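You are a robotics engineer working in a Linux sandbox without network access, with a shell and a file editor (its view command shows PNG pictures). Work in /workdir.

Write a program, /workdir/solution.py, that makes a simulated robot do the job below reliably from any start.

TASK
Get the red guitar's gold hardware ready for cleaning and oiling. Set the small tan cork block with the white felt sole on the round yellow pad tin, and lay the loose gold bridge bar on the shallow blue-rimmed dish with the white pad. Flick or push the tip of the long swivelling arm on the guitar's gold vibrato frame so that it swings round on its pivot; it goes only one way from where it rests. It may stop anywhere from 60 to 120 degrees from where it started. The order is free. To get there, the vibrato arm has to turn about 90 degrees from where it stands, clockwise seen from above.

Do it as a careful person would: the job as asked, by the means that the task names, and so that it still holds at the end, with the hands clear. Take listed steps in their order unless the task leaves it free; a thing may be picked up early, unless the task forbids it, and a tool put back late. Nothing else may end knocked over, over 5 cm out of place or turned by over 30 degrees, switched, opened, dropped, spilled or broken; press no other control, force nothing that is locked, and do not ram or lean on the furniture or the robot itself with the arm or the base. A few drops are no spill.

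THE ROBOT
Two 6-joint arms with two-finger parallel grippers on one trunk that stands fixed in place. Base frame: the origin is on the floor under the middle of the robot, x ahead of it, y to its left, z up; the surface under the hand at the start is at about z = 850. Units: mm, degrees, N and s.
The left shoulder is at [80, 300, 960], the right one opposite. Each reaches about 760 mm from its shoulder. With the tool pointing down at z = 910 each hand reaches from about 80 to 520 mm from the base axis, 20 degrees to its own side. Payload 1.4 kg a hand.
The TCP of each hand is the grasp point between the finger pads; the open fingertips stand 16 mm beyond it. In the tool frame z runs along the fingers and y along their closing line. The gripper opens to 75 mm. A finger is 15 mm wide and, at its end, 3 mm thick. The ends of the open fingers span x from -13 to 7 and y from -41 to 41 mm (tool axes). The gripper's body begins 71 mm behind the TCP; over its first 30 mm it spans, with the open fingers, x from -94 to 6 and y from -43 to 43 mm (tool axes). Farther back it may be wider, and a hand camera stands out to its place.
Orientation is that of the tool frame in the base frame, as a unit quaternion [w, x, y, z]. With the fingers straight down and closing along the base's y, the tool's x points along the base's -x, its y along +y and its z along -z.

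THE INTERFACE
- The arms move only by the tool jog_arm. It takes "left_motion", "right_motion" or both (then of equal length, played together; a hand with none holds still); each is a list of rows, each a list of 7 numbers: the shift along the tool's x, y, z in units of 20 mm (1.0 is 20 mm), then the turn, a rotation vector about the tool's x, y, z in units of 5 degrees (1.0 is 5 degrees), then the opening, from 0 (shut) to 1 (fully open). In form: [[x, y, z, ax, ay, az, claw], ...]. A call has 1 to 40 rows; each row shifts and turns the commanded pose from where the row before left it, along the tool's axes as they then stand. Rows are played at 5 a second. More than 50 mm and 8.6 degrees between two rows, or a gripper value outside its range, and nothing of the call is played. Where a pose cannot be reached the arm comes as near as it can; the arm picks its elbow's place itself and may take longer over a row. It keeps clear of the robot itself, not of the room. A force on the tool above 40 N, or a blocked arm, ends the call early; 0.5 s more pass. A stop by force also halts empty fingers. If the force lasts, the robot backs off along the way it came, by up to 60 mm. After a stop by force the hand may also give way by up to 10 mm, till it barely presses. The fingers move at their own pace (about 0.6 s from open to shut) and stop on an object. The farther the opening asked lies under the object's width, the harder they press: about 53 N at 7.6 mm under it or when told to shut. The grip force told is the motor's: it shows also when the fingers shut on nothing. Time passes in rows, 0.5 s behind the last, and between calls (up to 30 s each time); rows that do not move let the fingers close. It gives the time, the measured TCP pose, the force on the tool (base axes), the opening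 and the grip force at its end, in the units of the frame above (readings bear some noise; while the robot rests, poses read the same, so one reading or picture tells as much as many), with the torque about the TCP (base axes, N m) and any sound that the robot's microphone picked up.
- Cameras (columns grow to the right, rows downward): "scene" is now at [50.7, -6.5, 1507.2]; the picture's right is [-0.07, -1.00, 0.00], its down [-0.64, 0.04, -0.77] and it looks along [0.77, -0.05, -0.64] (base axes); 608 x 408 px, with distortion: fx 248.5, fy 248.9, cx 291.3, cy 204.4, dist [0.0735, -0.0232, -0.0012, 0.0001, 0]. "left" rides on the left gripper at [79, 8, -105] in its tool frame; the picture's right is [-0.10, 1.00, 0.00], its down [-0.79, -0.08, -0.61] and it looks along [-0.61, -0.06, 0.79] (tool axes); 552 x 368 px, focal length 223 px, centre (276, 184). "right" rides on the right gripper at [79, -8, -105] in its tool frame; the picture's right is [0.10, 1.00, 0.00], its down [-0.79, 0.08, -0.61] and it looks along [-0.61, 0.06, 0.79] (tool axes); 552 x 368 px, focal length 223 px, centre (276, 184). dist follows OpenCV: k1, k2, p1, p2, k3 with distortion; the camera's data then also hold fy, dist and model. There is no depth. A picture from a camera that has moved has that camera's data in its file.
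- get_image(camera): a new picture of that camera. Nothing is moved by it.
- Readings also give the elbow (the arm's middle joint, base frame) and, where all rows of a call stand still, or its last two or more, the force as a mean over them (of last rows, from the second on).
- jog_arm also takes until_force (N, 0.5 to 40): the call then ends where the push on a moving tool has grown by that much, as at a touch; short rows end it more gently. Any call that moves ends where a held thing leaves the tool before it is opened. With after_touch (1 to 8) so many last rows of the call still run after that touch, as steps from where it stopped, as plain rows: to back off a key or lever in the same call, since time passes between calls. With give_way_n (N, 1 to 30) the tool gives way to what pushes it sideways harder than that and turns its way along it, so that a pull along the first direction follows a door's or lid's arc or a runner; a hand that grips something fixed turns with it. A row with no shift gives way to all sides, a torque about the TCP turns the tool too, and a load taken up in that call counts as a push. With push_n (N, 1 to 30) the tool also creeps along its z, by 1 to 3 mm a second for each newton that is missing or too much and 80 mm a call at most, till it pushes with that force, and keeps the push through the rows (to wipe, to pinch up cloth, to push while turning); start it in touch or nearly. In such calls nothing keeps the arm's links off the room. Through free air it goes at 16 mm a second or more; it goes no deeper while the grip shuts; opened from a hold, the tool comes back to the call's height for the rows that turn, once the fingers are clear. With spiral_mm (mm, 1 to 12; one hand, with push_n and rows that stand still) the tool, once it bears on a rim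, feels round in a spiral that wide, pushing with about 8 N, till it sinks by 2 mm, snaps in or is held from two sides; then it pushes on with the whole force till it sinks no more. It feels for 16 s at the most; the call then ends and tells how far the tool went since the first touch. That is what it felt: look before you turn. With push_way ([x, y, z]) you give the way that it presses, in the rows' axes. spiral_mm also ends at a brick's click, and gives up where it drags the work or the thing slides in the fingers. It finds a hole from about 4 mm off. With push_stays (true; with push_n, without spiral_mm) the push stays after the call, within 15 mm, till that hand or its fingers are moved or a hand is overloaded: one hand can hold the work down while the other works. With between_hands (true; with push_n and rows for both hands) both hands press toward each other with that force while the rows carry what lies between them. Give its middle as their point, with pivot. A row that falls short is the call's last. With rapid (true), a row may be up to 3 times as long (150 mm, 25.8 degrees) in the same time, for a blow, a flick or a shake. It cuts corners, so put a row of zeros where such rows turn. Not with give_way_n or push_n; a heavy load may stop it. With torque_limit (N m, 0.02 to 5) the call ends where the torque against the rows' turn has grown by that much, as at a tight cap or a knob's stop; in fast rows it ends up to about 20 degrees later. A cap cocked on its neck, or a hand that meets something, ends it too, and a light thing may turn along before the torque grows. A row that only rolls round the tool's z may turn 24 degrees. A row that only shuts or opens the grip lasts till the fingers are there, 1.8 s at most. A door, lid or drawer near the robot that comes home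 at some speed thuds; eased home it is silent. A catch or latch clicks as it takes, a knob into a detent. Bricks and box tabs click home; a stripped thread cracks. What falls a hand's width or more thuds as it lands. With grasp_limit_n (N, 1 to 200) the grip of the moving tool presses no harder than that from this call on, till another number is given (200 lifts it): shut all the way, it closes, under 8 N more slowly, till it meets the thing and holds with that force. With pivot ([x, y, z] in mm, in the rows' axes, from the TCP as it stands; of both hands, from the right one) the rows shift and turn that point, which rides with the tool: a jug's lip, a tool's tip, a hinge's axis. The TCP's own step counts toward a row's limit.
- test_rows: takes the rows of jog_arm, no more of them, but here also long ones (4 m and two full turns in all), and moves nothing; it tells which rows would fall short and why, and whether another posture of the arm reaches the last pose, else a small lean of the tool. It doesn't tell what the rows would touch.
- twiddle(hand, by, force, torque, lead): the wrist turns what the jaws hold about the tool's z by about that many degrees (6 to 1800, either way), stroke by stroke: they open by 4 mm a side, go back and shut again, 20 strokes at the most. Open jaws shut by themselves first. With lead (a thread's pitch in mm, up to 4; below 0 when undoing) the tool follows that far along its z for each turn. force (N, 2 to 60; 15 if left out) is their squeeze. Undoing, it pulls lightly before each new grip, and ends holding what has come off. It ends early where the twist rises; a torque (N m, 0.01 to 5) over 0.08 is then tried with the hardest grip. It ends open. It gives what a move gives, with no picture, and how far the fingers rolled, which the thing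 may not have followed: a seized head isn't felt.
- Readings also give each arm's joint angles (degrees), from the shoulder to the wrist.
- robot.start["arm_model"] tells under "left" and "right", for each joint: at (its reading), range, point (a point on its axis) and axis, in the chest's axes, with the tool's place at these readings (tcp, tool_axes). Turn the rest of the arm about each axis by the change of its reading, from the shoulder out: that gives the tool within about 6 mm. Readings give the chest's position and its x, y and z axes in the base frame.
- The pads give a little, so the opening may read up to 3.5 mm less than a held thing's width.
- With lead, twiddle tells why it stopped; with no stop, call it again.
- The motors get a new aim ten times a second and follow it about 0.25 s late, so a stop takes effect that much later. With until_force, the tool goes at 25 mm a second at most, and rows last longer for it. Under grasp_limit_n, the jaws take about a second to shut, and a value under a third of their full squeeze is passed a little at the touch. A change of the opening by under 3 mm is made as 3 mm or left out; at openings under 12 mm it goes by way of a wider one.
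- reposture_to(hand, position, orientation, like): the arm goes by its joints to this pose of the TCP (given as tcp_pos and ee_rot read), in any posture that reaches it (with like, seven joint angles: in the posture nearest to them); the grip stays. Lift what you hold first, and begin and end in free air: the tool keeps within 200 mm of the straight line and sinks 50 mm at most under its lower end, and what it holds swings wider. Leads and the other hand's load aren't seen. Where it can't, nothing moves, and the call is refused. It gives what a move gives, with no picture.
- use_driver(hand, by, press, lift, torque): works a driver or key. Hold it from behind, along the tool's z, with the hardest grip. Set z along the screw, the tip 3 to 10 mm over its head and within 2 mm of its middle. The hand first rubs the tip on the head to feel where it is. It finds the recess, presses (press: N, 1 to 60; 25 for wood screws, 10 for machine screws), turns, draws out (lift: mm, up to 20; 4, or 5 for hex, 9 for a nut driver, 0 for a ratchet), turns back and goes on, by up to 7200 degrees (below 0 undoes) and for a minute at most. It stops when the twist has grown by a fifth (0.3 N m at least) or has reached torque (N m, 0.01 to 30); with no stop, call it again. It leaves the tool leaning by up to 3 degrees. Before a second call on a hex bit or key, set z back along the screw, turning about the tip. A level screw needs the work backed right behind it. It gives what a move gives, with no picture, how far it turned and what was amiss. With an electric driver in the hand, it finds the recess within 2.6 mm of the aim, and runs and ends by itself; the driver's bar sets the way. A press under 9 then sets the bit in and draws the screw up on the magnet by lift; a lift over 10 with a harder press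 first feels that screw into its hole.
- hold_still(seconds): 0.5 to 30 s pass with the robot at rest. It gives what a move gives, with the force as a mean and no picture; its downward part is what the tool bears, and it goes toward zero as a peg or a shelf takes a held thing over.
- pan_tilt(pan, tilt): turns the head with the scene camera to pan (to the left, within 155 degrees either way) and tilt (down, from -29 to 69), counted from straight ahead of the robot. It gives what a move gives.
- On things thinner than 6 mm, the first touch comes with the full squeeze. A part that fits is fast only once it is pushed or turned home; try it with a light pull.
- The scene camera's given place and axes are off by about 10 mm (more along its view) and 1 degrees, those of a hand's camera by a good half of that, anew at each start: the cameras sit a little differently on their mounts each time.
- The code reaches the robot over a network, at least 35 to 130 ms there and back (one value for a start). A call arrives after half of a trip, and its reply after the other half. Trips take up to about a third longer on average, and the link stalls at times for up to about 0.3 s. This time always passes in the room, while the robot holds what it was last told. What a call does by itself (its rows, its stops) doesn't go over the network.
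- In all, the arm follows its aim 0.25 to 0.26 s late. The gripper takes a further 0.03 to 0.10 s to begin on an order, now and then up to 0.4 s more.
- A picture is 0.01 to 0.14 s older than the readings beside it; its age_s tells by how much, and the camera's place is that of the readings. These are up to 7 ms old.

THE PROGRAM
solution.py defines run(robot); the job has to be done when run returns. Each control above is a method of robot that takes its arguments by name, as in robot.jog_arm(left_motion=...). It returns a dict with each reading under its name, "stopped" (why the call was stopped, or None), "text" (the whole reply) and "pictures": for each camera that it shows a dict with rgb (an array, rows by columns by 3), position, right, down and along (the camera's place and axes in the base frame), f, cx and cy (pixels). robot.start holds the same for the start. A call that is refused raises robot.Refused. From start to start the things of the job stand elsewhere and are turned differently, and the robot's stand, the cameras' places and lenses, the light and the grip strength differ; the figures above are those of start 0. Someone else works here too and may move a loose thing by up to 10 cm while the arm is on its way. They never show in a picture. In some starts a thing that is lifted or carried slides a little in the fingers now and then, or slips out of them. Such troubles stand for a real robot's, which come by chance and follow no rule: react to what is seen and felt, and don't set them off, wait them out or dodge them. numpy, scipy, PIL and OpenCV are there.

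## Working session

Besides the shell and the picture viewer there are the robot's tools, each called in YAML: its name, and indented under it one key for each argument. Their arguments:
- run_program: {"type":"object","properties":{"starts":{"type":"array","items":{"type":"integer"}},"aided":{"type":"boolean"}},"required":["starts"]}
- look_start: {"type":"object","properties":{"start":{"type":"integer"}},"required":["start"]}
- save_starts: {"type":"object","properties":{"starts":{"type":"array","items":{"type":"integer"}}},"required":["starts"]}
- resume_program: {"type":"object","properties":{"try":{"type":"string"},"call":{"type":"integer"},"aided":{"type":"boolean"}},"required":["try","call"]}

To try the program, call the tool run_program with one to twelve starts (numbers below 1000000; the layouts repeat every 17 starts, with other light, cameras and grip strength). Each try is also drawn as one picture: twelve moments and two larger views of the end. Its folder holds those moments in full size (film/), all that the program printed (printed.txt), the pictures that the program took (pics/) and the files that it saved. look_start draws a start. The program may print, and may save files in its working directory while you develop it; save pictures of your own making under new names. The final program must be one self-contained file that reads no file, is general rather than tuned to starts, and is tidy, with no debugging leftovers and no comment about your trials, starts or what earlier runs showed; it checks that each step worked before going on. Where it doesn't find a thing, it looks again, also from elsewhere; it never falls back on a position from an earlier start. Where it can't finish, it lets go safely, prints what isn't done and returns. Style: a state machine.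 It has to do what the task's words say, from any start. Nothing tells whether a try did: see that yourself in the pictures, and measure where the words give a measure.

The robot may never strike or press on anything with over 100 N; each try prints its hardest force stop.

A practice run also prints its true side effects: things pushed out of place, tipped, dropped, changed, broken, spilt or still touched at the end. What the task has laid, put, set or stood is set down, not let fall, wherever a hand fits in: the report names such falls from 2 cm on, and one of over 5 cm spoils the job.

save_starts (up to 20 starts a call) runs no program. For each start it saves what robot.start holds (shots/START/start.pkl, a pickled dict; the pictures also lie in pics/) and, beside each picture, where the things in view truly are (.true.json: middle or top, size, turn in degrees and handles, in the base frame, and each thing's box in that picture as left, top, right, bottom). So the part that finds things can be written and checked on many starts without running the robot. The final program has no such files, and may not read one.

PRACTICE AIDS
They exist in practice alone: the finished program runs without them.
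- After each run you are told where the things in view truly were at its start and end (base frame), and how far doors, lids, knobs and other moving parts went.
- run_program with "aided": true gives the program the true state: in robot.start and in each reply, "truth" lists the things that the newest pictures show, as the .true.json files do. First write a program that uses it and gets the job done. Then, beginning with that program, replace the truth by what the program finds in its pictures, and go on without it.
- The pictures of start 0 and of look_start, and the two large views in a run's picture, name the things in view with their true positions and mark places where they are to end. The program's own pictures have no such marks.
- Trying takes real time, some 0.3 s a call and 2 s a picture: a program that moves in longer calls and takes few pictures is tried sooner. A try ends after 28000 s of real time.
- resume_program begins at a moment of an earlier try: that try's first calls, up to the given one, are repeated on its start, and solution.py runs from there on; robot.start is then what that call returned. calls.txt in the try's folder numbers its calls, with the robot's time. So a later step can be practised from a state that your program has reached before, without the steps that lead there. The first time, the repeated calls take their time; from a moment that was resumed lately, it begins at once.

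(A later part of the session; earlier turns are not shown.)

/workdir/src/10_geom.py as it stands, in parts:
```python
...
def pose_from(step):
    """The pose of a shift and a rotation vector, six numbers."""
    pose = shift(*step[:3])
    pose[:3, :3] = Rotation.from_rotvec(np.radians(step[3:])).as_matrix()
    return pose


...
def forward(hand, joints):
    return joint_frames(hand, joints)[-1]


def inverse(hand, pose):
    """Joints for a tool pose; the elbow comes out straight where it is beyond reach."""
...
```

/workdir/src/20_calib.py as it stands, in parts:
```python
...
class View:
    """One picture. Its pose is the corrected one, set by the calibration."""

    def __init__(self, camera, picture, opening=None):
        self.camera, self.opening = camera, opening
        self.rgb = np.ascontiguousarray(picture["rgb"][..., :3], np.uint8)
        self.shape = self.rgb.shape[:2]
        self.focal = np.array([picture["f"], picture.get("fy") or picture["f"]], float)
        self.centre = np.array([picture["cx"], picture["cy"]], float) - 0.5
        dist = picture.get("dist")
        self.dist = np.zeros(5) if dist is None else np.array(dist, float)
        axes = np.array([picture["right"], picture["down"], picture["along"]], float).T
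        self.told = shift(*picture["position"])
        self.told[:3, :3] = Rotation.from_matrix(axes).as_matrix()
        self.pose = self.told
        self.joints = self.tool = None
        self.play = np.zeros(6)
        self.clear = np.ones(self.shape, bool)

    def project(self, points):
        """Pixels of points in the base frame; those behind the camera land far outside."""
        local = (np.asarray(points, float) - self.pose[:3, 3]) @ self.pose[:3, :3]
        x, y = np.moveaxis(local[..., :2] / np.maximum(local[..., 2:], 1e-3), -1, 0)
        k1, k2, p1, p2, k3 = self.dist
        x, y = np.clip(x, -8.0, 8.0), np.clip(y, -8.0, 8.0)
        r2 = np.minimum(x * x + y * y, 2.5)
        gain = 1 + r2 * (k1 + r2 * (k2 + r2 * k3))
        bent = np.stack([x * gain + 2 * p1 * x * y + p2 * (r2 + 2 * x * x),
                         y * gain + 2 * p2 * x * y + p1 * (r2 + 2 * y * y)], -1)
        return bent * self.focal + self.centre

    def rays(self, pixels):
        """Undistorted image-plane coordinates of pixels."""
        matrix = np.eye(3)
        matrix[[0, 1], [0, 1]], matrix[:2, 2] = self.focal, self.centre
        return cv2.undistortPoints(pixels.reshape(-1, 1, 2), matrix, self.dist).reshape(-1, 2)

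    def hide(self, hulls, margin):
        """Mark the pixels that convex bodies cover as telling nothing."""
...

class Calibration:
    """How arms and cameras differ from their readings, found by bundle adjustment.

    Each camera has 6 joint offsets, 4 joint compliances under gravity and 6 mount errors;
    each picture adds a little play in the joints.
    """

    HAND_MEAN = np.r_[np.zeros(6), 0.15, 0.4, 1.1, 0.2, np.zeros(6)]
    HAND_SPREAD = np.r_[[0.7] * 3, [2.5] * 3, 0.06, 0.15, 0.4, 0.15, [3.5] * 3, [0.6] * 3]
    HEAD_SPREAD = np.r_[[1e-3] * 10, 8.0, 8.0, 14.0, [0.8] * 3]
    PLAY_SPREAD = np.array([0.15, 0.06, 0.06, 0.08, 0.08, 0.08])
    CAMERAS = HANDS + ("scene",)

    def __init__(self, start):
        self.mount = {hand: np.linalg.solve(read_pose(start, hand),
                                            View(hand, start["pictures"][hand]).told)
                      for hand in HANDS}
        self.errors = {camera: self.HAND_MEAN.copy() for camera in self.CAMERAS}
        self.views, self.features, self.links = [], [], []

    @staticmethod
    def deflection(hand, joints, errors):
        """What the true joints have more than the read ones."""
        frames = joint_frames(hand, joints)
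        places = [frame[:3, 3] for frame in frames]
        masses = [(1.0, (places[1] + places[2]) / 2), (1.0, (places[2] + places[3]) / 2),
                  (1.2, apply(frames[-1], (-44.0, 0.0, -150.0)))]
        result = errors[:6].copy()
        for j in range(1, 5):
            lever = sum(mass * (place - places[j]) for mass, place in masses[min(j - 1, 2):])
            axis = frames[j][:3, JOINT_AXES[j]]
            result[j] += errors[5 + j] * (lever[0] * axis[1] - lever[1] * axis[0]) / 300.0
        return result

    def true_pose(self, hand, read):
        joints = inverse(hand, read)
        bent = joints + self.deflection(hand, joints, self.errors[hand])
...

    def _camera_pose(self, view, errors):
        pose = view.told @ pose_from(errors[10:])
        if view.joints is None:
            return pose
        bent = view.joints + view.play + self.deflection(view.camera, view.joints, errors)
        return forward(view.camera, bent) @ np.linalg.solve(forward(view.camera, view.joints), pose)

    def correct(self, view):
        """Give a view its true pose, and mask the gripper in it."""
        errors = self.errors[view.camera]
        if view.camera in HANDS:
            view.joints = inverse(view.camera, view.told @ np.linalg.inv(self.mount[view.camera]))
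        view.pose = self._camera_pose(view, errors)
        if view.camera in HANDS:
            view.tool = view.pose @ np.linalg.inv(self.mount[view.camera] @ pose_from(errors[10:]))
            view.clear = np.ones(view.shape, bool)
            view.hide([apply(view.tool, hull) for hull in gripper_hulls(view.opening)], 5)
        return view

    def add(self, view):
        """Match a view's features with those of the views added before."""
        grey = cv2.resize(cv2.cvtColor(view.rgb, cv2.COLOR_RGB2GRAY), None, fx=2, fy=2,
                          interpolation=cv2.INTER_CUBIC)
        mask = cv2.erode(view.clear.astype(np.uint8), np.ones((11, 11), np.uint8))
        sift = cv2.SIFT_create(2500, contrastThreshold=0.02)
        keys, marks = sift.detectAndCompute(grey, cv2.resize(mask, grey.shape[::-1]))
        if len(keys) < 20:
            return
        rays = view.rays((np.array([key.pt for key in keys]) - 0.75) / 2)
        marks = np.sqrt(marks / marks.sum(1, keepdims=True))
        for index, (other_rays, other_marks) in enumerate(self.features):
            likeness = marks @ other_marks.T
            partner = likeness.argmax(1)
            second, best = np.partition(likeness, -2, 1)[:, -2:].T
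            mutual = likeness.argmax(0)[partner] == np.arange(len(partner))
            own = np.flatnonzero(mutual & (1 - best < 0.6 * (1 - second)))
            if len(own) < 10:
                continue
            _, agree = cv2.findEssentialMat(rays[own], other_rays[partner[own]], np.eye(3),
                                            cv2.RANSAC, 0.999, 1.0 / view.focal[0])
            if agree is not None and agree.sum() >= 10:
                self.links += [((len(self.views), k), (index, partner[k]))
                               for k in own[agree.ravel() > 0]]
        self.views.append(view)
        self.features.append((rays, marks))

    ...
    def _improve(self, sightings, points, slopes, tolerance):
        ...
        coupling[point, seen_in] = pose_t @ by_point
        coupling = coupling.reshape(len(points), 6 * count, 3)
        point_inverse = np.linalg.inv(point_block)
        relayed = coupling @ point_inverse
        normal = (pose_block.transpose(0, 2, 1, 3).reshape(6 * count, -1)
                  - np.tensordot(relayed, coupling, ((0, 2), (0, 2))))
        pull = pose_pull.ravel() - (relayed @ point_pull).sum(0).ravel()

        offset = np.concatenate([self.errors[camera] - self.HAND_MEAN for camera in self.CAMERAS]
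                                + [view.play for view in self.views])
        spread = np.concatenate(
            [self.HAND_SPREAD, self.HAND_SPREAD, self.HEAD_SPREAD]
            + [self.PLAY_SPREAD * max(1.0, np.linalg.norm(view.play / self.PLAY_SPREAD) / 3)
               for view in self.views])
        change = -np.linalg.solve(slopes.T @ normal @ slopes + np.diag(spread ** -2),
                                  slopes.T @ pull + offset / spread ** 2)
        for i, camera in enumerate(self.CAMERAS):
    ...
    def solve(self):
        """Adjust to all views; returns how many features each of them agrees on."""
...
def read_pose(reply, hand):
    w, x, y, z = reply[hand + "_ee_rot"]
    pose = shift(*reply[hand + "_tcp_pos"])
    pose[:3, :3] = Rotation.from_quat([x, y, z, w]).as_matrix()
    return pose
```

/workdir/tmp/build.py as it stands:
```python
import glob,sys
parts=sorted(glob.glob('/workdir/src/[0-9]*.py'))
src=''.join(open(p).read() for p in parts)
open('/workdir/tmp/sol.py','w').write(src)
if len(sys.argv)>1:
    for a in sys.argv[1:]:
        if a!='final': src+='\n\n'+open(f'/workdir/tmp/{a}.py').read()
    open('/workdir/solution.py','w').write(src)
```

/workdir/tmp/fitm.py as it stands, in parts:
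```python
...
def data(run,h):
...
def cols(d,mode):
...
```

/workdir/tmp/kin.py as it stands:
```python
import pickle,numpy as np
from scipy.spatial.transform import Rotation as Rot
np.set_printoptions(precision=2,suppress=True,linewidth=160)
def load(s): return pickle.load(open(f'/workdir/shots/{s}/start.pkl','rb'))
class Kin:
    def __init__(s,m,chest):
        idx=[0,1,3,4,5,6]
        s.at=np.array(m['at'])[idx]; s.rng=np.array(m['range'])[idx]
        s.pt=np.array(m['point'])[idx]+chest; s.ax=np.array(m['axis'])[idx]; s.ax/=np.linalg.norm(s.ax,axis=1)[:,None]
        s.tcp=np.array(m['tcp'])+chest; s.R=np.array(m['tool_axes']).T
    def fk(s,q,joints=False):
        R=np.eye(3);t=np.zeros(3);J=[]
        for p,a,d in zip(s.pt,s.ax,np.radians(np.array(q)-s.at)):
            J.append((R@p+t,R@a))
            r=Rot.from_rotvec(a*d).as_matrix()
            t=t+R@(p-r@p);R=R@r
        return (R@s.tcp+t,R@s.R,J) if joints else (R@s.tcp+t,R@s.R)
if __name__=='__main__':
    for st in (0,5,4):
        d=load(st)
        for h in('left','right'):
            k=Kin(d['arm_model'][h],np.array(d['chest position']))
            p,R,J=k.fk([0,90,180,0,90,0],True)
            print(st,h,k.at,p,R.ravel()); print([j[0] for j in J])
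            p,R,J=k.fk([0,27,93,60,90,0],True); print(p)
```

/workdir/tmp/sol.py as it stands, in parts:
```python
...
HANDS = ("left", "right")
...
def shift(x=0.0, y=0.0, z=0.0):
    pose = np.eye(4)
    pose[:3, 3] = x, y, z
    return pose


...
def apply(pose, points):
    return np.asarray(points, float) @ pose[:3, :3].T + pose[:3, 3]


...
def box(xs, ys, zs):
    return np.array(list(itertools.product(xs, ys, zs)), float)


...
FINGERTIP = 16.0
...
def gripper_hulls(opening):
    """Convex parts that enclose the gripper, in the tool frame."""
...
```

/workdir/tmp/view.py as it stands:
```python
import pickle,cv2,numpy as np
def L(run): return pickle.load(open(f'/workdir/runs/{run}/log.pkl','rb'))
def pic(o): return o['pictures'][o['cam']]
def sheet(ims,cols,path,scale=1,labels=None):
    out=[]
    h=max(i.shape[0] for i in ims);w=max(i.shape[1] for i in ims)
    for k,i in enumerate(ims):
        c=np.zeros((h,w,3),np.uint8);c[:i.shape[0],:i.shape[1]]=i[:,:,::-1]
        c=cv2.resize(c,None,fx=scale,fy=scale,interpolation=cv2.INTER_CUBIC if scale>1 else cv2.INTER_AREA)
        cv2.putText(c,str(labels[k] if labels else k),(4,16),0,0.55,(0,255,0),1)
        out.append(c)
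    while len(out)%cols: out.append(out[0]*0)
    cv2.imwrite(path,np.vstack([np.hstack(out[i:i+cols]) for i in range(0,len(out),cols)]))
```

View /workdir/tmp/a.png

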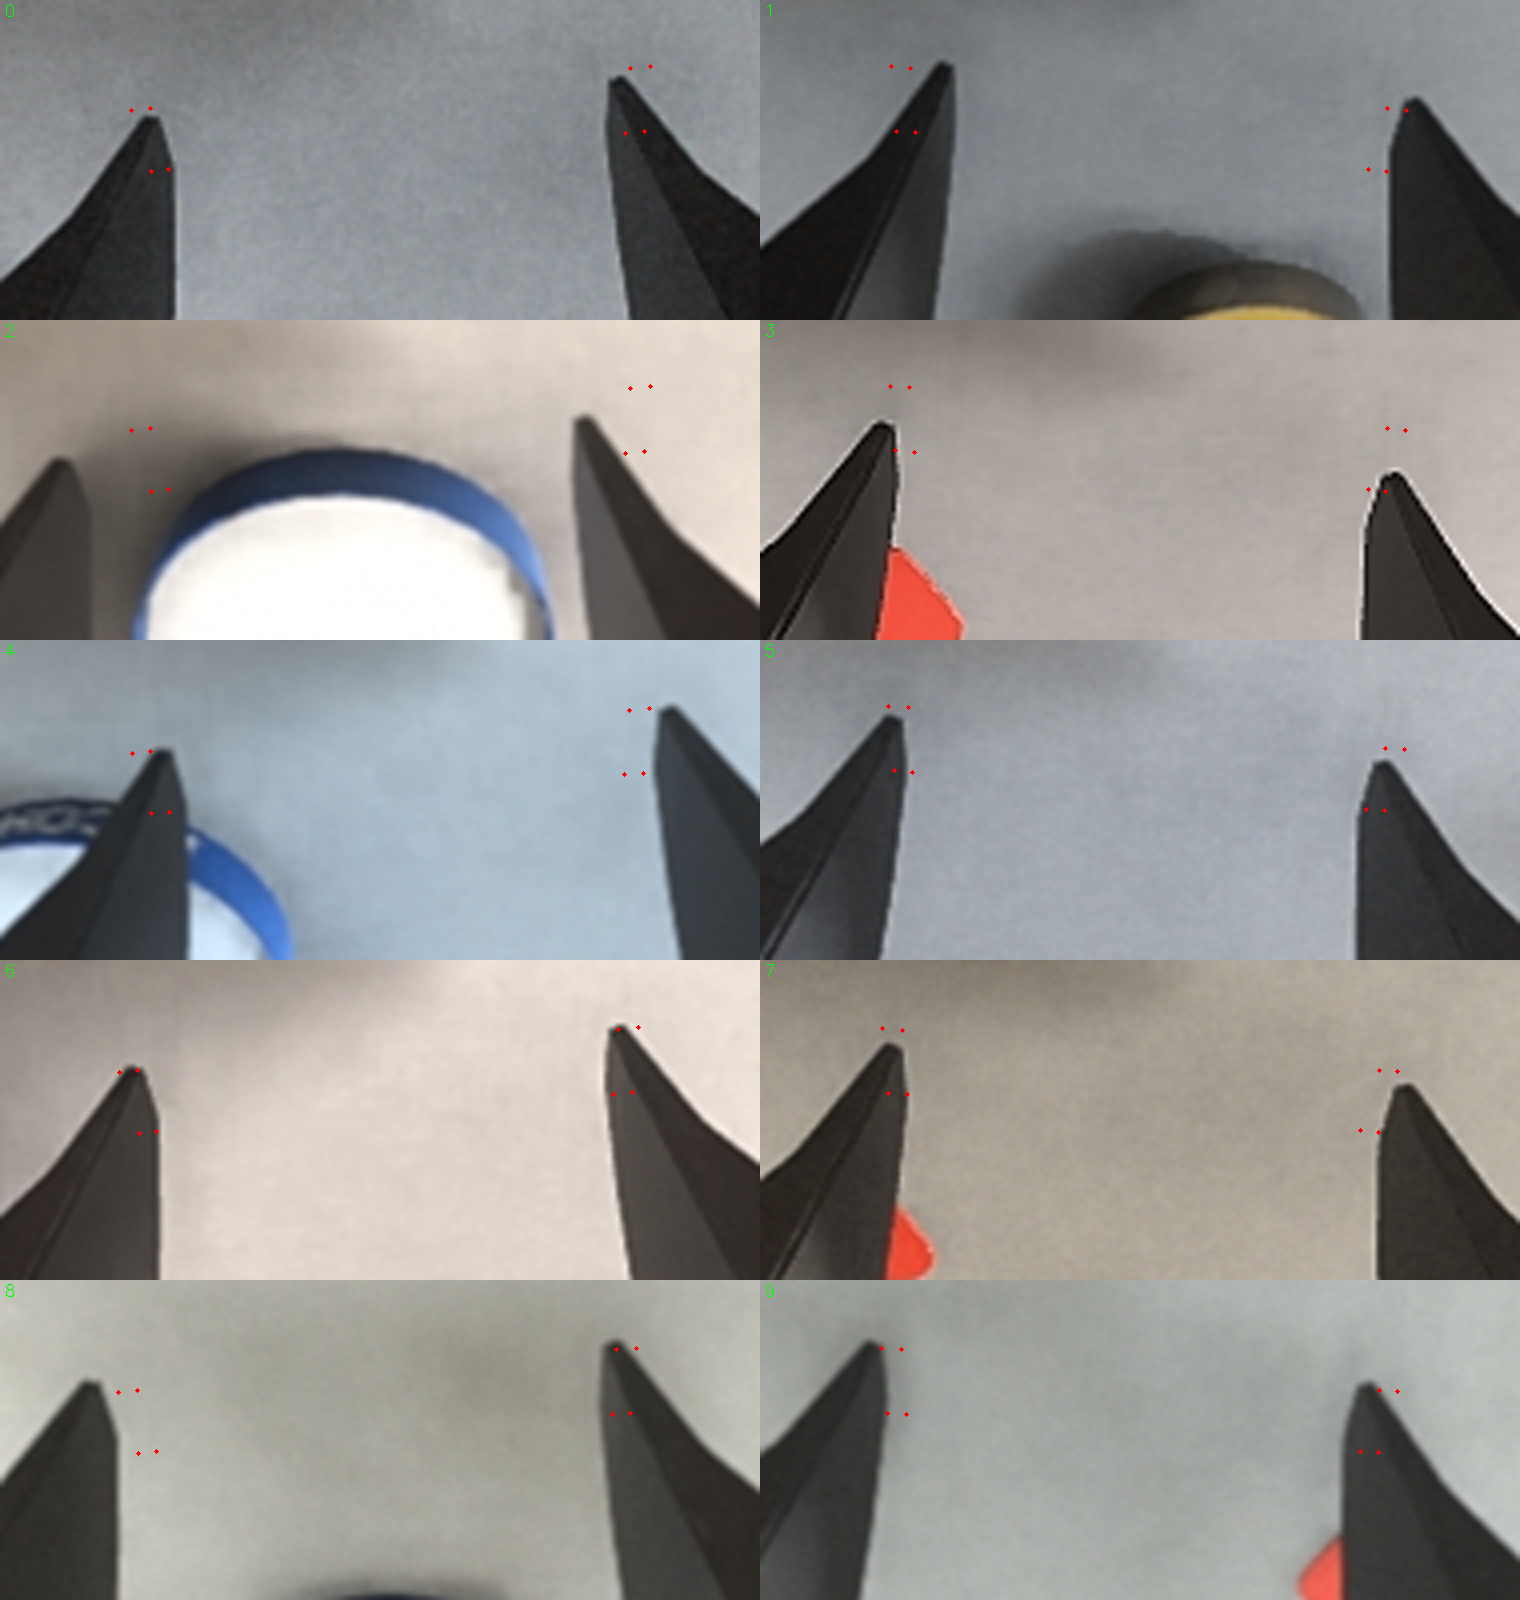

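```bash
cd /workdir/src
cat > 15_view.py <<'E'


# ---------------------------------------------------------------------------- pictures

class View:
    """One picture. Its pose is the corrected one, set by the calibration."""

    def __init__(self, camera, picture, opening=None):
        self.camera, self.opening = camera, opening
        self.rgb = np.ascontiguousarray(picture["rgb"][..., :3], np.uint8)
        self.shape = self.rgb.shape[:2]
        self.focal = np.array([picture["f"], picture.get("fy") or picture["f"]], float)
        self.centre = np.array([picture["cx"], picture["cy"]], float) - 0.5
        dist = picture.get("dist")
        self.dist = np.zeros(5) if dist is None else np.array(dist, float)
        axes = np.array([picture["right"], picture["down"], picture["along"]], float).T
        self.told = shift(*picture["position"])
        self.told[:3, :3] = Rotation.from_matrix(axes).as_matrix()
        self.pose = self.told
        self.joints = self.tool = None
        self.play = np.zeros(6)
        self.clear = np.ones(self.shape, bool)

    def project(self, points):
        """Pixels of points in the base frame; those behind the camera land far outside."""
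        local = (np.asarray(points, float) - self.pose[:3, 3]) @ self.pose[:3, :3]
        flat = np.clip(local[..., :2] / np.maximum(local[..., 2:], 1e-3), -8.0, 8.0)
        if self.dist.any():
            x, y = flat[..., 0], flat[..., 1]
            k1, k2, p1, p2, k3 = self.dist
            r2 = np.minimum(x * x + y * y, 2.5)
            gain = 1 + r2 * (k1 + r2 * (k2 + r2 * k3))
            flat = np.stack([x * gain + 2 * p1 * x * y + p2 * (r2 + 2 * x * x),
                             y * gain + 2 * p2 * x * y + p1 * (r2 + 2 * y * y)], -1)
        return flat * self.focal + self.centre

    def rays(self, pixels):
        """Undistorted image-plane coordinates of pixels."""
        matrix = np.eye(3)
        matrix[[0, 1], [0, 1]], matrix[:2, 2] = self.focal, self.centre
        return cv2.undistortPoints(pixels.reshape(-1, 1, 2), matrix, self.dist).reshape(-1, 2)

    def covered_by(self, hulls, margin):
        """The pixels that convex bodies cover, with a margin."""
        covered = np.zeros(self.shape, np.uint8)
        for hull in hulls:
            corners = cv2.convexHull(self.project(hull).round().astype(np.int32))
            cv2.fillConvexPoly(covered, corners, 1)
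            cv2.polylines(covered, [corners], True, 1, 2 * margin)
        return covered > 0

    def outline(self, hull, count):
        """Evenly spread pixels on the outline of a convex body, and the outward normals."""
        corners = cv2.convexHull(self.project(hull).astype(np.float32))[:, 0]
        sides = np.concatenate([corners[1:], corners[:1]]) - corners
        lengths = np.hypot(sides[:, 0], sides[:, 1]) + 1e-6
        ends = np.cumsum(lengths)
        along = (np.arange(count) + 0.5) / count * ends[-1]
        side = np.searchsorted(ends, along)
        way = sides[side] / lengths[side, None]
        return (corners[side] + way * (along - ends[side] + lengths[side])[:, None],
                way[:, ::-1] * (1.0, -1.0))


def sample(image, pixels):
    """An image's values at pixels (rows by columns by 2); NaN outside of it."""
    return cv2.remap(image, pixels.astype(np.float32), None, cv2.INTER_LINEAR,
                     borderMode=cv2.BORDER_CONSTANT, borderValue=np.nan)


def edge_contrast(view, score, parts, pose, width=1.0):
    """How much higher a score is just inside a shape's outlines than just outside of them.

    A part is a convex hull and a number of probes, negative for a hole. There is one value
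    for each probe, NaN where it is hidden.
    """
    probes = [view.outline(apply(pose, hull), abs(count)) for hull, count in parts]
    pixels = np.concatenate([at for at, _ in probes])
    normals = np.concatenate([out * np.sign(count) for (_, out), (_, count) in zip(probes, parts)])
    offsets = width * np.array([-2.0, -0.8, 0.8, 2.0])[:, None, None]
    values = sample(score, pixels + offsets * normals)
    return (values[0] + values[1] - values[2] - values[3]) / 2


def climb(merit, start, steps, widths=(3.0, 1.6, 1.0, 1.0, 1.0)):
    """Maximise merit(values, probe width) by a pattern search with halving steps."""
    best, moves = np.array(start, float), np.diag(np.array(steps, float))
    moves = moves[np.flatnonzero(steps)]
    moves = np.concatenate([moves, [a + sign * b for a, b in itertools.combinations(moves, 2)
                                    for sign in (1, -1)] or moves[:0]])
    for width in widths:
        value = merit(best, width)
        for _ in range(12):
            before = value
            for move in np.concatenate([moves, -moves]):
                tried = merit(best + move, width)
                if tried > value:
                    best, value = best + move, tried
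            if value == before:
                break
        moves = moves / 2
    return best


FINGER_ENDS = [(np.r_[box((-4.5, 6.5), (37.5, 40.0), (FINGERTIP,)),
                      box((-14.0, 7.0), (37.5, 45.5), (-3.0,))] * (1, side, 1), 60)
               for side in (-1.0, 1.0)]


def find_fingers(view, tool):
    """The shift, in the tool's axes, at which the open fingers show in a hand picture."""
    darkness = -np.log(cv2.cvtColor(view.rgb, cv2.COLOR_RGB2GRAY).astype(np.float32) + 10.0)

    def merit(offset, width):
        contrast = edge_contrast(view, darkness, FINGER_ENDS, tool @ shift(*offset), width)
        return np.nanmean(np.tanh(contrast))

    grid = [(x, y, 0.0) for x in range(-20, 21, 4) for y in range(-16, 17, 4)]
    offset = climb(merit, max(grid, key=lambda guess: merit(guess, 3.0)), (2.0, 2.0, 2.0))
    return offset, merit(offset, 1.0)
E
python3 - <<'E'
s=open('20_calib.py').read()
i=s.index('class Calibration')
open('20_calib.py','w').write('\n\n# ---------------------------------------------------------------------------- calibration\n\n'+s[i:].replace("""            view.clear = np.ones(view.shape, bool)
            view.hide([apply(view.tool, hull) for hull in gripper_hulls(view.opening)], 5)""","""            view.clear = ~view.covered_by([apply(view.tool, hull)
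                                           for hull in gripper_hulls(view.opening)], 3)"""))
E
cd ../tmp; python3 build.py; cat > t2.py <<'E'
from t_cal import *
import cv2
ims=[];O=[]
for s in range(17):
  st=load(s);C=Calibration(st)
  for h in HANDS:
    v=C.correct(View(h,st['pictures'][h],75))
    t=time.time();o,q=find_fingers(v,v.tool);O.append(np.r_[o,q*10,time.time()-t])
    im=cv2.resize(v.rgb[135:215,180:370],None,fx=4,fy=4,interpolation=cv2.INTER_CUBIC)
    for hull,n in FINGER_ENDS:
        for p in v.outline(apply(v.tool@shift(*o),hull),n)[0]:
            cv2.circle(im,(int((p[0]-180+.5)*4),int((p[1]-135+.5)*4)),1,(255,0,0),-1)
    ims.append(im)
O=np.array(O);print(O.T);print(O.mean(0),O.std(0))
k=np.argsort(O[:,3])[[0,1,2,20]]
sheet([ims[i] for i in k],2,'a.png',1)
E
python3 t2.py
```

```text
[[ -6.8  -3.5   0.1  -4.4   0.2  -3.4  -2.8  -0.2   3.9  -1.   -5.9   2.1  -2.1  -3.1  -3.8  -4.1   7.1 -10.   12.8  -9.   -8.1  -1.5   2.6  -7.    0.8  -6.   -1.5
    6.5 -13.1   0.1  -2.9  -6.    5.5  -1.1]
 [ -1.6   5.6 -10.2  -1.5   3.9  -1.1  -0.6   1.4  -3.5  -3.    1.4  -0.2   3.4   3.5   2.   -2.2  -3.6   5.6   0.4  -6.   -3.5  -2.5  -1.8   1.8   0.1   4.    2.6
   -1.1  -1.4   1.1  -3.5   1.   -3.2   1. ]
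 [  8.1   8.4  -7.9  -5.1  -1.    1.2   4.8  -4.5  -4.4   2.4   4.9   1.2  -2.4   1.8  -6.8  -3.2  -4.1   3.1  -3.    1.1   4.9  -2.1  -1.2   4.2  -3.    2.6  -5.6
    5.    5.8  -2.2   4.    8.6  -8.8 -11.4]
 [  4.4   4.3   2.9   4.4   3.6   4.4   4.4   4.3   3.8   3.9   3.9   4.    4.3   4.4   3.3   4.2   3.4   4.4   4.5   4.6   4.5   3.9   4.    4.    3.3   4.5   4.5
    4.2   4.2   4.5   4.1   4.3   4.3   4.1]
 [  0.    0.    0.    0.    0.    0.    0.    0.    0.    0.    0.    0.    0.    0.    0.    0.    0.    0.    0.    0.    0.    0.    0.    0.    0.    0.    0.
    0.    0.    0.    0.    0.    0.    0. ]]
[-1.9 -0.4 -0.1  4.1  0. ] [5.2 3.3 5.1 0.4 0. ]
```

View /workdir/tmp/a.png

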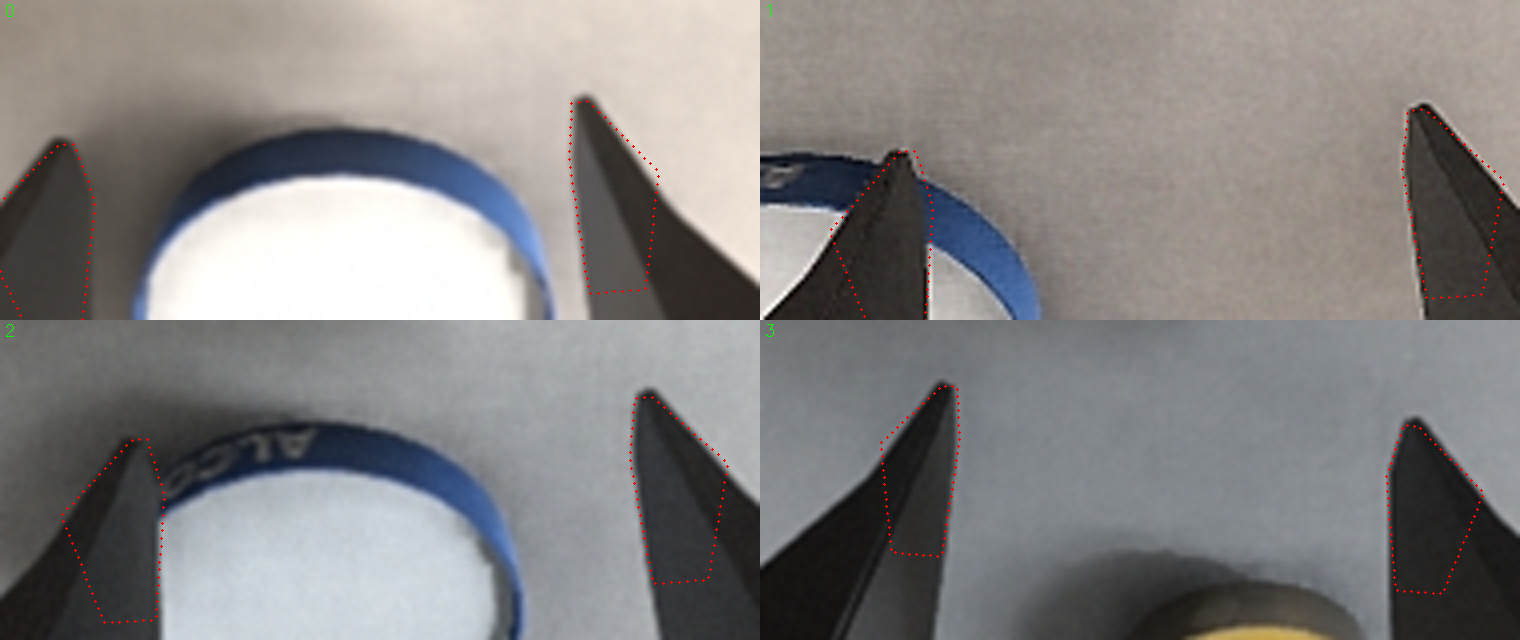

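```bash
cd /workdir/tmp; cat > t2.py <<'E'
from t_cal import *
import cv2,sol
V=[]
for s in range(17):
  st=load(s);C=Calibration(st)
  for h in HANDS:
    v=C.correct(View(h,st['pictures'][h],75));v.dark=-np.log(cv2.cvtColor(v.rgb,cv2.COLOR_RGB2GRAY).astype(np.float32) + 10.0);V.append(v)
def ends(g): return [(np.r_[box((g[0],g[1]),(37.5,g[2]),(16,)),box((g[3],g[4]),(37.5,g[5]),(-5.,))]*(1,s,1),60) for s in (-1,1)]
g=np.array([-4.5,6.5,40,-14,7,45.5])
for it in range(4):
    sol.FINGER_ENDS=ends(g);O=np.array([find_fingers(v,v.tool)[0] for v in V])
    m=lambda g,w:np.mean([np.nanmean(np.tanh(edge_contrast(v,v.dark,ends(g),v.tool@shift(*o),w))) for v,o in zip(V,O)])
    g=climb(m,g,[.5,.5,.5,1,0,1],(1,1,1));print(g,m(g,1),O.mean(0))
d=np.array([-.61,0,.79]);e=np.array([.79,0,.61]);print((O@d).std(),(O@e).std(),(O@d).mean(),(O@e).mean())
E
python3 t2.py
```

```text
[ -2.1   7.1  40.5 -18.8   7.   44.8] 0.45576966 [-1.9 -0.4  0.2]
[ -2.2   7.5  40.2 -19.5   7.   44.8] 0.46099323 [-2.1 -0.3 -0. ]
[ -2.2   7.8  40.1 -19.8   7.   44.8] 0.46741065 [-1.7 -0.4 -1. ]
[ -2.9   7.8  40.1 -19.8   7.   44.8] 0.468218 [-1.8 -0.4 -1.1]
6.129009669852244 3.7182242804298786 0.19959558823529394 -2.0897426470588236
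```

```bash
cd /workdir/src; python3 - <<'E'
s=open('15_view.py').read()
s=s.replace("""box((-4.5, 6.5), (37.5, 40.0), (FINGERTIP,)),
                      box((-14.0, 7.0), (37.5, 45.5), (-3.0,))]""","""box((-4.0, 6.5), (37.5, 40.0), (15.0,)),
                      box((-21.0, 5.7), (37.5, 44.8), (-6.0,))]""")
s=s.replace("""    return offset, merit(offset, 1.0)""","""    return offset, merit(offset, 1.0)""")
open('15_view.py','w').write(s)
s=open('20_calib.py').read()
a=s.index('    HAND_MEAN =');b=s.index('    @staticmethod')
s=s[:a]+'''    MEAN = np.r_[np.zeros(6), 0.15, 0.4, 1.1, 0.2, np.zeros(6)]
    HAND_SPREAD = np.r_[[0.7] * 3, [2.5] * 3, 0.06, 0.15, 0.4, 0.15, [0.8] * 3, [0.6] * 3]
    HEAD_SPREAD = np.r_[[1e-3] * 10, 7.0, 7.0, 12.0, [0.8] * 3]
    PLAY_SPREAD = np.array([0.15, 0.06, 0.06, 0.08, 0.08, 0.08])
    CAMERAS = HANDS + ("scene",)

    def __init__(self, start):
        self.mount = {"scene": np.eye(4)}
        for hand in HANDS:
            camera = View(hand, start["pictures"][hand]).told
            self.mount[hand] = np.linalg.solve(read_pose(start, hand), camera)
        self.expected = {camera: self.MEAN.copy() for camera in self.CAMERAS}
        self.errors = {camera: self.MEAN.copy() for camera in self.CAMERAS}
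        self.views, self.features, self.links = [], [], []

    def sight_fingers(self, view):
        """Set a hand camera's place from where it sees the open fingers; False if unclear."""
        offset, contrast = find_fingers(view, view.pose @ np.linalg.inv(self.mount[view.camera]))
        self.expected[view.camera][10:13] = self.errors[view.camera][10:13] = -offset
        return contrast > 0.3

'''+s[b:]
a=s.index('    def _camera_pose');b=s.index('    def add(')
s=s[:a]+'''    def _camera_pose(self, view, errors):
        mount = self.mount[view.camera]
        pose = view.told @ np.linalg.solve(mount, pose_from(errors[10:]) @ mount)
        if view.joints is None:
            return pose
        bent = view.joints + view.play + self.deflection(view.camera, view.joints, errors)
        return forward(view.camera, bent) @ np.linalg.solve(forward(view.camera, view.joints), pose)

    def correct(self, view):
        """Give a view its true pose, and mask the gripper in it."""
        errors, mount = self.errors[view.camera], self.mount[view.camera]
        if view.camera in HANDS:
            view.joints = inverse(view.camera, view.told @ np.linalg.inv(mount))
        view.pose = self._camera_pose(view, errors)
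        if view.camera in HANDS:
            view.tool = view.pose @ np.linalg.inv(pose_from(errors[10:]) @ mount)
            hulls = [apply(view.tool, hull) for hull in gripper_hulls(view.opening)]
            view.clear = ~view.covered_by(hulls, 2)
        return view

'''+s[b:]
s=s.replace("[self.errors[camera] - self.HAND_MEAN for camera in self.CAMERAS]","[self.errors[name] - self.expected[name] for name in self.CAMERAS]")
open('20_calib.py','w').write(s)
E
cd ../tmp; python3 build.py; cat > t2.py <<'E'
from t_cal import *
for run in ('006_start0','006_start3','006_start8'):
    l=L(run);st=load(int(run.split('start')[1]));C=Calibration(st)
    C.HAND_SPREAD=C.HAND_SPREAD.copy();C.HAND_SPREAD[10:13]=20
    for h in HANDS: C.sight_fingers(C.correct(View(h,st['pictures'][h],75)))
    for i,o in enumerate(l[:-1]):
        if (run,i) in [('006_start3',k) for k in (36,37,38)]+[('006_start8',k) for k in (43,44)]: continue
        C.add(C.correct(View(o['cam'],pic(o),75)))
    cnt=C.solve();print(run,np.median(cnt))
    for h in HANDS: print(h,C.expected[h][10:13],C.errors[h][10:],C.errors[h][:10])
E
python3 t2.py
```

```text
006_start0 89.0
left [ 5.1  1.5 -7.6] [ 3.5  0.2 -6.9  0.4  0.8 -0.1] [-0.2  0.4 -0.2  0.3  1.4 -1.1  0.1  0.4  1.1  0.2]
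right [ 2.  -5.5 -8.1] [ 1.4 -6.3 -8.7 -0.4 -0.1 -0.2] [-0.2  0.3  0.2 -0.5  1.  -2.8  0.1  0.4  1.   0.2]
006_start3 89.5
left [ 1.4  0.6 -4.9] [ 0.3  1.8 -4.9  0.1  0.2  0. ] [ 2.5  0.6 -0.8  4.4 -1.1  0.6  0.1  0.3  1.1  0.2]
right [-1.2 -1.2  4.6] [-1.6 -0.5  4.5  0.1 -0.1  0.1] [ 1.6 -0.6  0.2 -1.3  0.4  1.3  0.2  0.3  1.   0.2]
006_start8 72.0
left [-8.6  3.6  4.5] [-8.8  4.1  3.8  0.3  0.3 -0.2] [-1.4 -0.2 -1.2 -2.4 -0.6 -3.   0.1  0.2  0.8  0.2]
right [ 8.5 -5.5 -3.4] [ 7.4 -5.2 -4.1  0.2 -0.1  0. ] [-2.6 -0.4 -0.3  1.2  2.   0.2  0.2  0.3  0.9  0.2]
```

```bash
cd /workdir/tmp; cat > t2.py <<'E'
from fitm import *
for run in ('004_start7','006_start0','006_start3','006_start8'):
    for h in ('right','left'):
        D=data(run,h)
        for gt,gr in ((1e-3,1e-6),(10,1e-6),(1e-3,.02),(10,.02)):
            A=np.vstack([cols(d,'sag')[0] for d in D]);S=cols(D[0],'sag')[1];b=np.concatenate([np.r_[d['w'],d['v']] for d in D])
            S[12:15]=gt;S[15:18]=gr;S[9:12]=8
            W=np.tile([1/0.003]*3+[1/1.]*3,len(D))
            x=np.linalg.lstsq(np.vstack([A*W[:,None],np.diag(1/S)]),np.r_[b*W,S*0],rcond=None)[0]
            r=(b-A@x).reshape(-1,6)
            print(run[4:],h[0],len(D),'%.2f'%np.degrees(np.sqrt((r[:,:3]**2).mean())),np.sqrt((r[:,3:]**2).mean(0)).round(1),'off',np.degrees(x[:6]).round(1),'t',x[12:15].round(1),'r',np.degrees(x[15:18]).round(1),np.degrees(x[18:]).round(1))
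E
python3 t2.py
```

```text
start7 r 19 0.15 [1.5 3.2 1.4] off [-0.3  2.4 -5.3  4.4  0.   0.2] t [ 0. -0.  0.] r [0. 0. 0.] [-0.1  1.3  1.4  0.6]
start7 r 19 0.10 [0.7 1.3 0.7] off [ 0.1 -0.8 -0.7  4.5  0.2  0.5] t [14.8  0.7 -8.6] r [0. 0. 0.] [ 0.2 -0.1  1.2  0.2]
start7 r 19 0.13 [1.1 2.7 1.1] off [-0.3  1.  -2.6  3.   0.2  0.6] t [ 0.  0. -0.] r [-0.2  0.5  0.6] [-0.   1.   1.3  0.6]
start7 r 19 0.10 [0.7 1.3 0.7] off [-0.4 -0.7 -0.7  4.6  0.3  0.5] t [11.7  4.9 -7.5] r [ 0.1 -0.1  0.5] [ 0.2 -0.1  1.2  0.2]
start7 l 20 0.12 [1.3 1.7 0.8] off [-0.3  0.2 -4.8  3.3 -0.3 -0.1] t [ 0. -0.  0.] r [0. 0. 0.] [0.2 1.7 0.4 0.1]
start7 l 20 0.12 [0.6 1.  0.6] off [-0.3 -1.1 -1.2  2.4 -0.3 -0. ] t [ 6.5 -1.8 -0.8] r [ 0. -0. -0.] [0.3 0.7 0.4 0.3]
start7 l 20 0.13 [0.7 1.6 0.7] off [-0.4 -0.4 -3.   2.2 -0.4 -0.1] t [ 0. -0.  0.] r [ 0.3  0.5 -0. ] [ 0.1  1.4  0.6 -0.2]
start7 l 20 0.12 [0.6 1.  0.6] off [-0.3 -1.1 -1.3  2.4 -0.4  0. ] t [ 6.4 -1.7 -1.4] r [ 0.1  0.  -0.1] [0.2 0.8 0.4 0.3]
start0 r 13 0.12 [0.9 1.4 0.5] off [-0.  -0.4 -1.1  0.3 -0.7 -2.9] t [0. 0. 0.] r [-0.  0. -0.] [ 0.1  0.6  0.1 -0.1]
start0 r 13 0.11 [0.6 1.3 0.4] off [-0.2 -0.6  0.4 -0.3 -0.9 -3. ] t [0.7 2.4 2.8] r [-0. -0. -0.] [ 0.2  0.2 -0.  -0.1]
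start0 r 13 0.11 [0.6 1.4 0.4] off [-0.1 -0.8  0.  -0.3 -0.9 -2.8] t [0. 0. 0.] r [-0.3  0.2  0. ] [ 0.1  0.4  0.1 -0.1]
start0 r 13 0.10 [0.6 1.3 0.4] off [-0.2 -0.5  0.3 -0.3 -0.9 -2.8] t [1.9 1.3 4.6] r [-0.1 -0.3  0. ] [ 0.2  0.3  0.1 -0.1]
start0 l 19 0.19 [0.9 1.4 1. ] off [ 0.3 -0.2 -2.2  1.5  1.8  0.8] t [ 0. -0.  0.] r [ 0. -0.  0.] [0.1 0.8 1.1 0.1]
start0 l 19 0.15 [0.6 1.2 1. ] off [-0.1 -0.7 -0.7  0.7  1.6  0.6] t [ 0.7 -4.7  2.7] r [ 0. -0.  0.] [0.2 0.6 0.5 0.1]
start0 l 19 0.11 [0.5 1.1 0.6] off [ 0.1 -0.4 -1.2  0.8  1.3  1. ] t [ 0. -0.  0.] r [0.7 0.  0.1] [0.1 0.6 0.7 0.1]
start0 l 19 0.07 [0.5 1.1 0.6] off [ 0.1  0.1 -0.4  0.6  1.4  1. ] t [ 3.7 -1.6  8.4] r [ 0.3 -0.9 -0. ] [0.1 0.4 0.5 0.1]
start3 r 17 0.20 [0.9 1.2 0.8] off [ 0.2 -1.9  2.7 -2.   0.2  1. ] t [-0.  0. -0.] r [-0. -0. -0.] [ 0.3 -0.7  1.2  0.4]
start3 r 17 0.19 [0.8 1.2 0.7] off [-0.  -1.2  1.5 -1.8  0.2  0.9] t [-3.8  1.2 -0.3] r [-0. -0. -0.] [ 0.2 -0.5  1.6  0.5]
start3 r 17 0.09 [0.8 1.2 0.7] off [-0.  -1.2  1.5 -1.4 -0.3  1.4] t [-0. -0.  0.] r [-0.5 -0.7  0.1] [ 0.2 -0.3  1.   0.3]
start3 r 17 0.09 [0.7 1.3 0.6] off [ 0.  -0.9  1.1 -1.7 -0.3  1.4] t [-2.  -1.4  0.3] r [-0.6 -0.4 -0. ] [ 0.1 -0.2  1.2  0.3]
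start3 l 18 0.18 [1.4 2.6 1.3] off [-1.1  3.4 -7.1  5.  -1.5 -1. ] t [0. 0. 0.] r [-0.  0. -0.] [-0.3  1.8  3.5 -0. ]
start3 l 18 0.13 [0.7 1.  0.7] off [-0.6 -0.4 -0.5  3.3 -1.2 -0.6] t [15.3  0.8 -0.3] r [ 0. -0. -0.] [0.  0.7 2.1 0. ]
start3 l 18 0.18 [1.  1.9 1.1] off [-1.3  1.3 -4.   3.  -1.5 -0.5] t [ 0. -0.  0.] r [ 0.5  0.8 -0.7] [-0.2  1.6  3.2 -0.1]
start3 l 18 0.09 [0.8 1.  0.7] off [-0.9  0.5 -0.4  3.3 -1.2 -0.5] t [16.3 -2.1  7.5] r [-0.2 -0.9 -0.4] [0.  0.6 1.9 0.1]
start8 r 16 0.17 [1.4 1.6 0.9] off [-1.   0.8 -3.1  1.5 -2.1  0.3] t [ 0. -0.  0.] r [0. 0. 0.] [0.  1.1 1.1 0.2]
start8 r 16 0.12 [0.8 1.1 0.7] off [-0.6  0.1  0.1  0.7 -2.1  0.6] t [ 9.5 -2.9 -0.2] r [0. 0. 0.] [0.1 0.2 1.  0.1]
start8 r 16 0.08 [1.  1.1 0.6] off [-1.1  0.5 -1.1  0.  -1.8  0.3] t [ 0.  0. -0.] r [0.1 0.8 0.5] [0.  0.7 1.2 0.1]
start8 r 16 0.08 [0.8 1.  0.6] off [-0.9 -0.2 -0.2  0.7 -1.8  0.3] t [ 6.   1.  -1.9] r [0.3 0.4 0.3] [0.1 0.3 1.  0.1]
start8 l 19 0.16 [1.2 1.6 1.6] off [-0.1 -2.8  6.5 -3.7 -0.3  2.9] t [-0. -0. -0.] r [ 0. -0.  0.] [ 0.4 -2.5  1.5  0.1]
start8 l 19 0.14 [0.6 1.4 0.9] off [-0.4 -0.5  1.8 -2.6 -0.4  2.7] t [-9.7 -0.8  1.6] r [ 0. -0.  0.] [ 0.2 -1.4  1.1  0.3]
start8 l 19 0.14 [0.8 1.3 1.3] off [-0.3 -1.2  3.2 -2.  -0.7  2.8] t [-0.  0. -0.] r [ 0.2 -0.9  0.2] [ 0.3 -1.8  1.1  0.2]
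start8 l 19 0.11 [0.7 1.3 0.7] off [-0.2 -0.5  0.9 -2.7 -0.7  3. ] t [-8.7  2.6  0.4] r [ 0.5 -0.   0.1] [ 0.2 -0.8  1.1  0.3]
```

```bash
cd /workdir/tmp; cat > t2.py <<'E'
from fitm import *
from lib0 import ik,ori
for run in ('004_start7','006_start0','006_start3','006_start8'):
    for h in ('right','left'):
        D=data(run,h);st=load(int(run.split('start')[1]));K=Kin(st['arm_model'][h],np.array(st['chest position']))
        A=np.vstack([cols(d,'sag')[0] for d in D]);S=cols(D[0],'sag')[1];b=np.concatenate([np.r_[d['w'],d['v']] for d in D])
        S[12:15]=15;S[15:18]=.003;S[9:12]=8;S[18:]=np.radians([.06,.15,.3,.1]);S[:3]=.012
        x0=np.zeros(22);x0[18:]=np.radians([.15,.4,1.1,.2])
        W=np.tile([1/0.002]*3+[1/1.]*3,len(D))
        x=x0+np.linalg.lstsq(np.vstack([A*W[:,None],np.diag(1/S)]),np.r_[(b-A@x0)*W,S*0],rcond=None)[0]
        r=(b-A@x).reshape(-1,6);xx=x.copy();xx[6:12]=0
        q=K.at;p,R,J=K.fk(q,True);e=cols(dict(p=p,R=R,J=J,tc=p),'sag')[0]@xx
        print(run[4:],h[0],np.sqrt((r[:,3:]**2).mean(0)).round(1),'off',np.degrees(x[:6]).round(1),'t',x[12:15].round(1),'mount',x[9:12].round(1),'start err',e[3:].round(1),p.round())
E
python3 t2.py
```

```text
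start7 r [0.7 1.3 0.8] off [ 0.1 -0.6 -1.2  4.4  0.2  0.5] t [14.6  0.8 -6.6] mount [-1.1  2.6  0.9] start err [0.7 1.  0.1] [ 398. -302.  884.]
start7 l [0.7 1.1 0.7] off [-0.3 -0.7 -0.5  2.  -0.3  0. ] t [ 6.3 -0.9  0.4] mount [-0.7 -2.7  8.6] start err [-1.7 -0.5  3.9] [398. 299. 885.]
start0 r [0.6 1.4 0.4] off [-0.2 -0.3  0.1 -0.6 -0.8 -2.9] t [0.8 0.9 4.4] mount [-0.4 -7.7 -7.8] start err [-0.3  0.2  2.4] [ 398. -300.  884.]
start0 l [0.5 1.1 0.6] off [ 0.  -0.2 -0.3  0.5  1.4  0.9] t [ 2.4 -2.1  6. ] mount [ 1.2  0.9 -8.3] start err [-1.3  0.8  4.5] [398. 302. 885.]
start3 r [0.8 1.3 0.6] off [-0.  -0.8  0.1 -1.7 -0.2  1.3] t [-3.2 -1.2  0.5] mount [-1.7 -0.3  3.7] start err [1.  0.6 2.8] [ 397. -298.  884.]
start3 l [0.8 1.  0.7] off [-0.5 -0.3  0.2  3.3 -1.2 -0.5] t [17.3  1.3  3.5] mount [-0.7  1.5 -5.3] start err [-1.2  1.1  2.1] [399. 301. 886.]
start8 r [0.8 1.  0.6] off [-0.5 -0.1 -0.2  0.7 -1.8  0.3] t [ 8.9 -1.9 -0.4] mount [ 8.  -4.9 -5. ] start err [ 4.2  0.5 -3.3] [ 398. -303.  884.]
start8 l [0.7 1.4 0.8] off [-0.3 -0.2 -0.5 -3.  -0.6  3. ] t [-10.   2.   3.] mount [-9.5  4.5  2.6] start err [ 3.1 -0.9  1.8] [394. 300. 891.]
```

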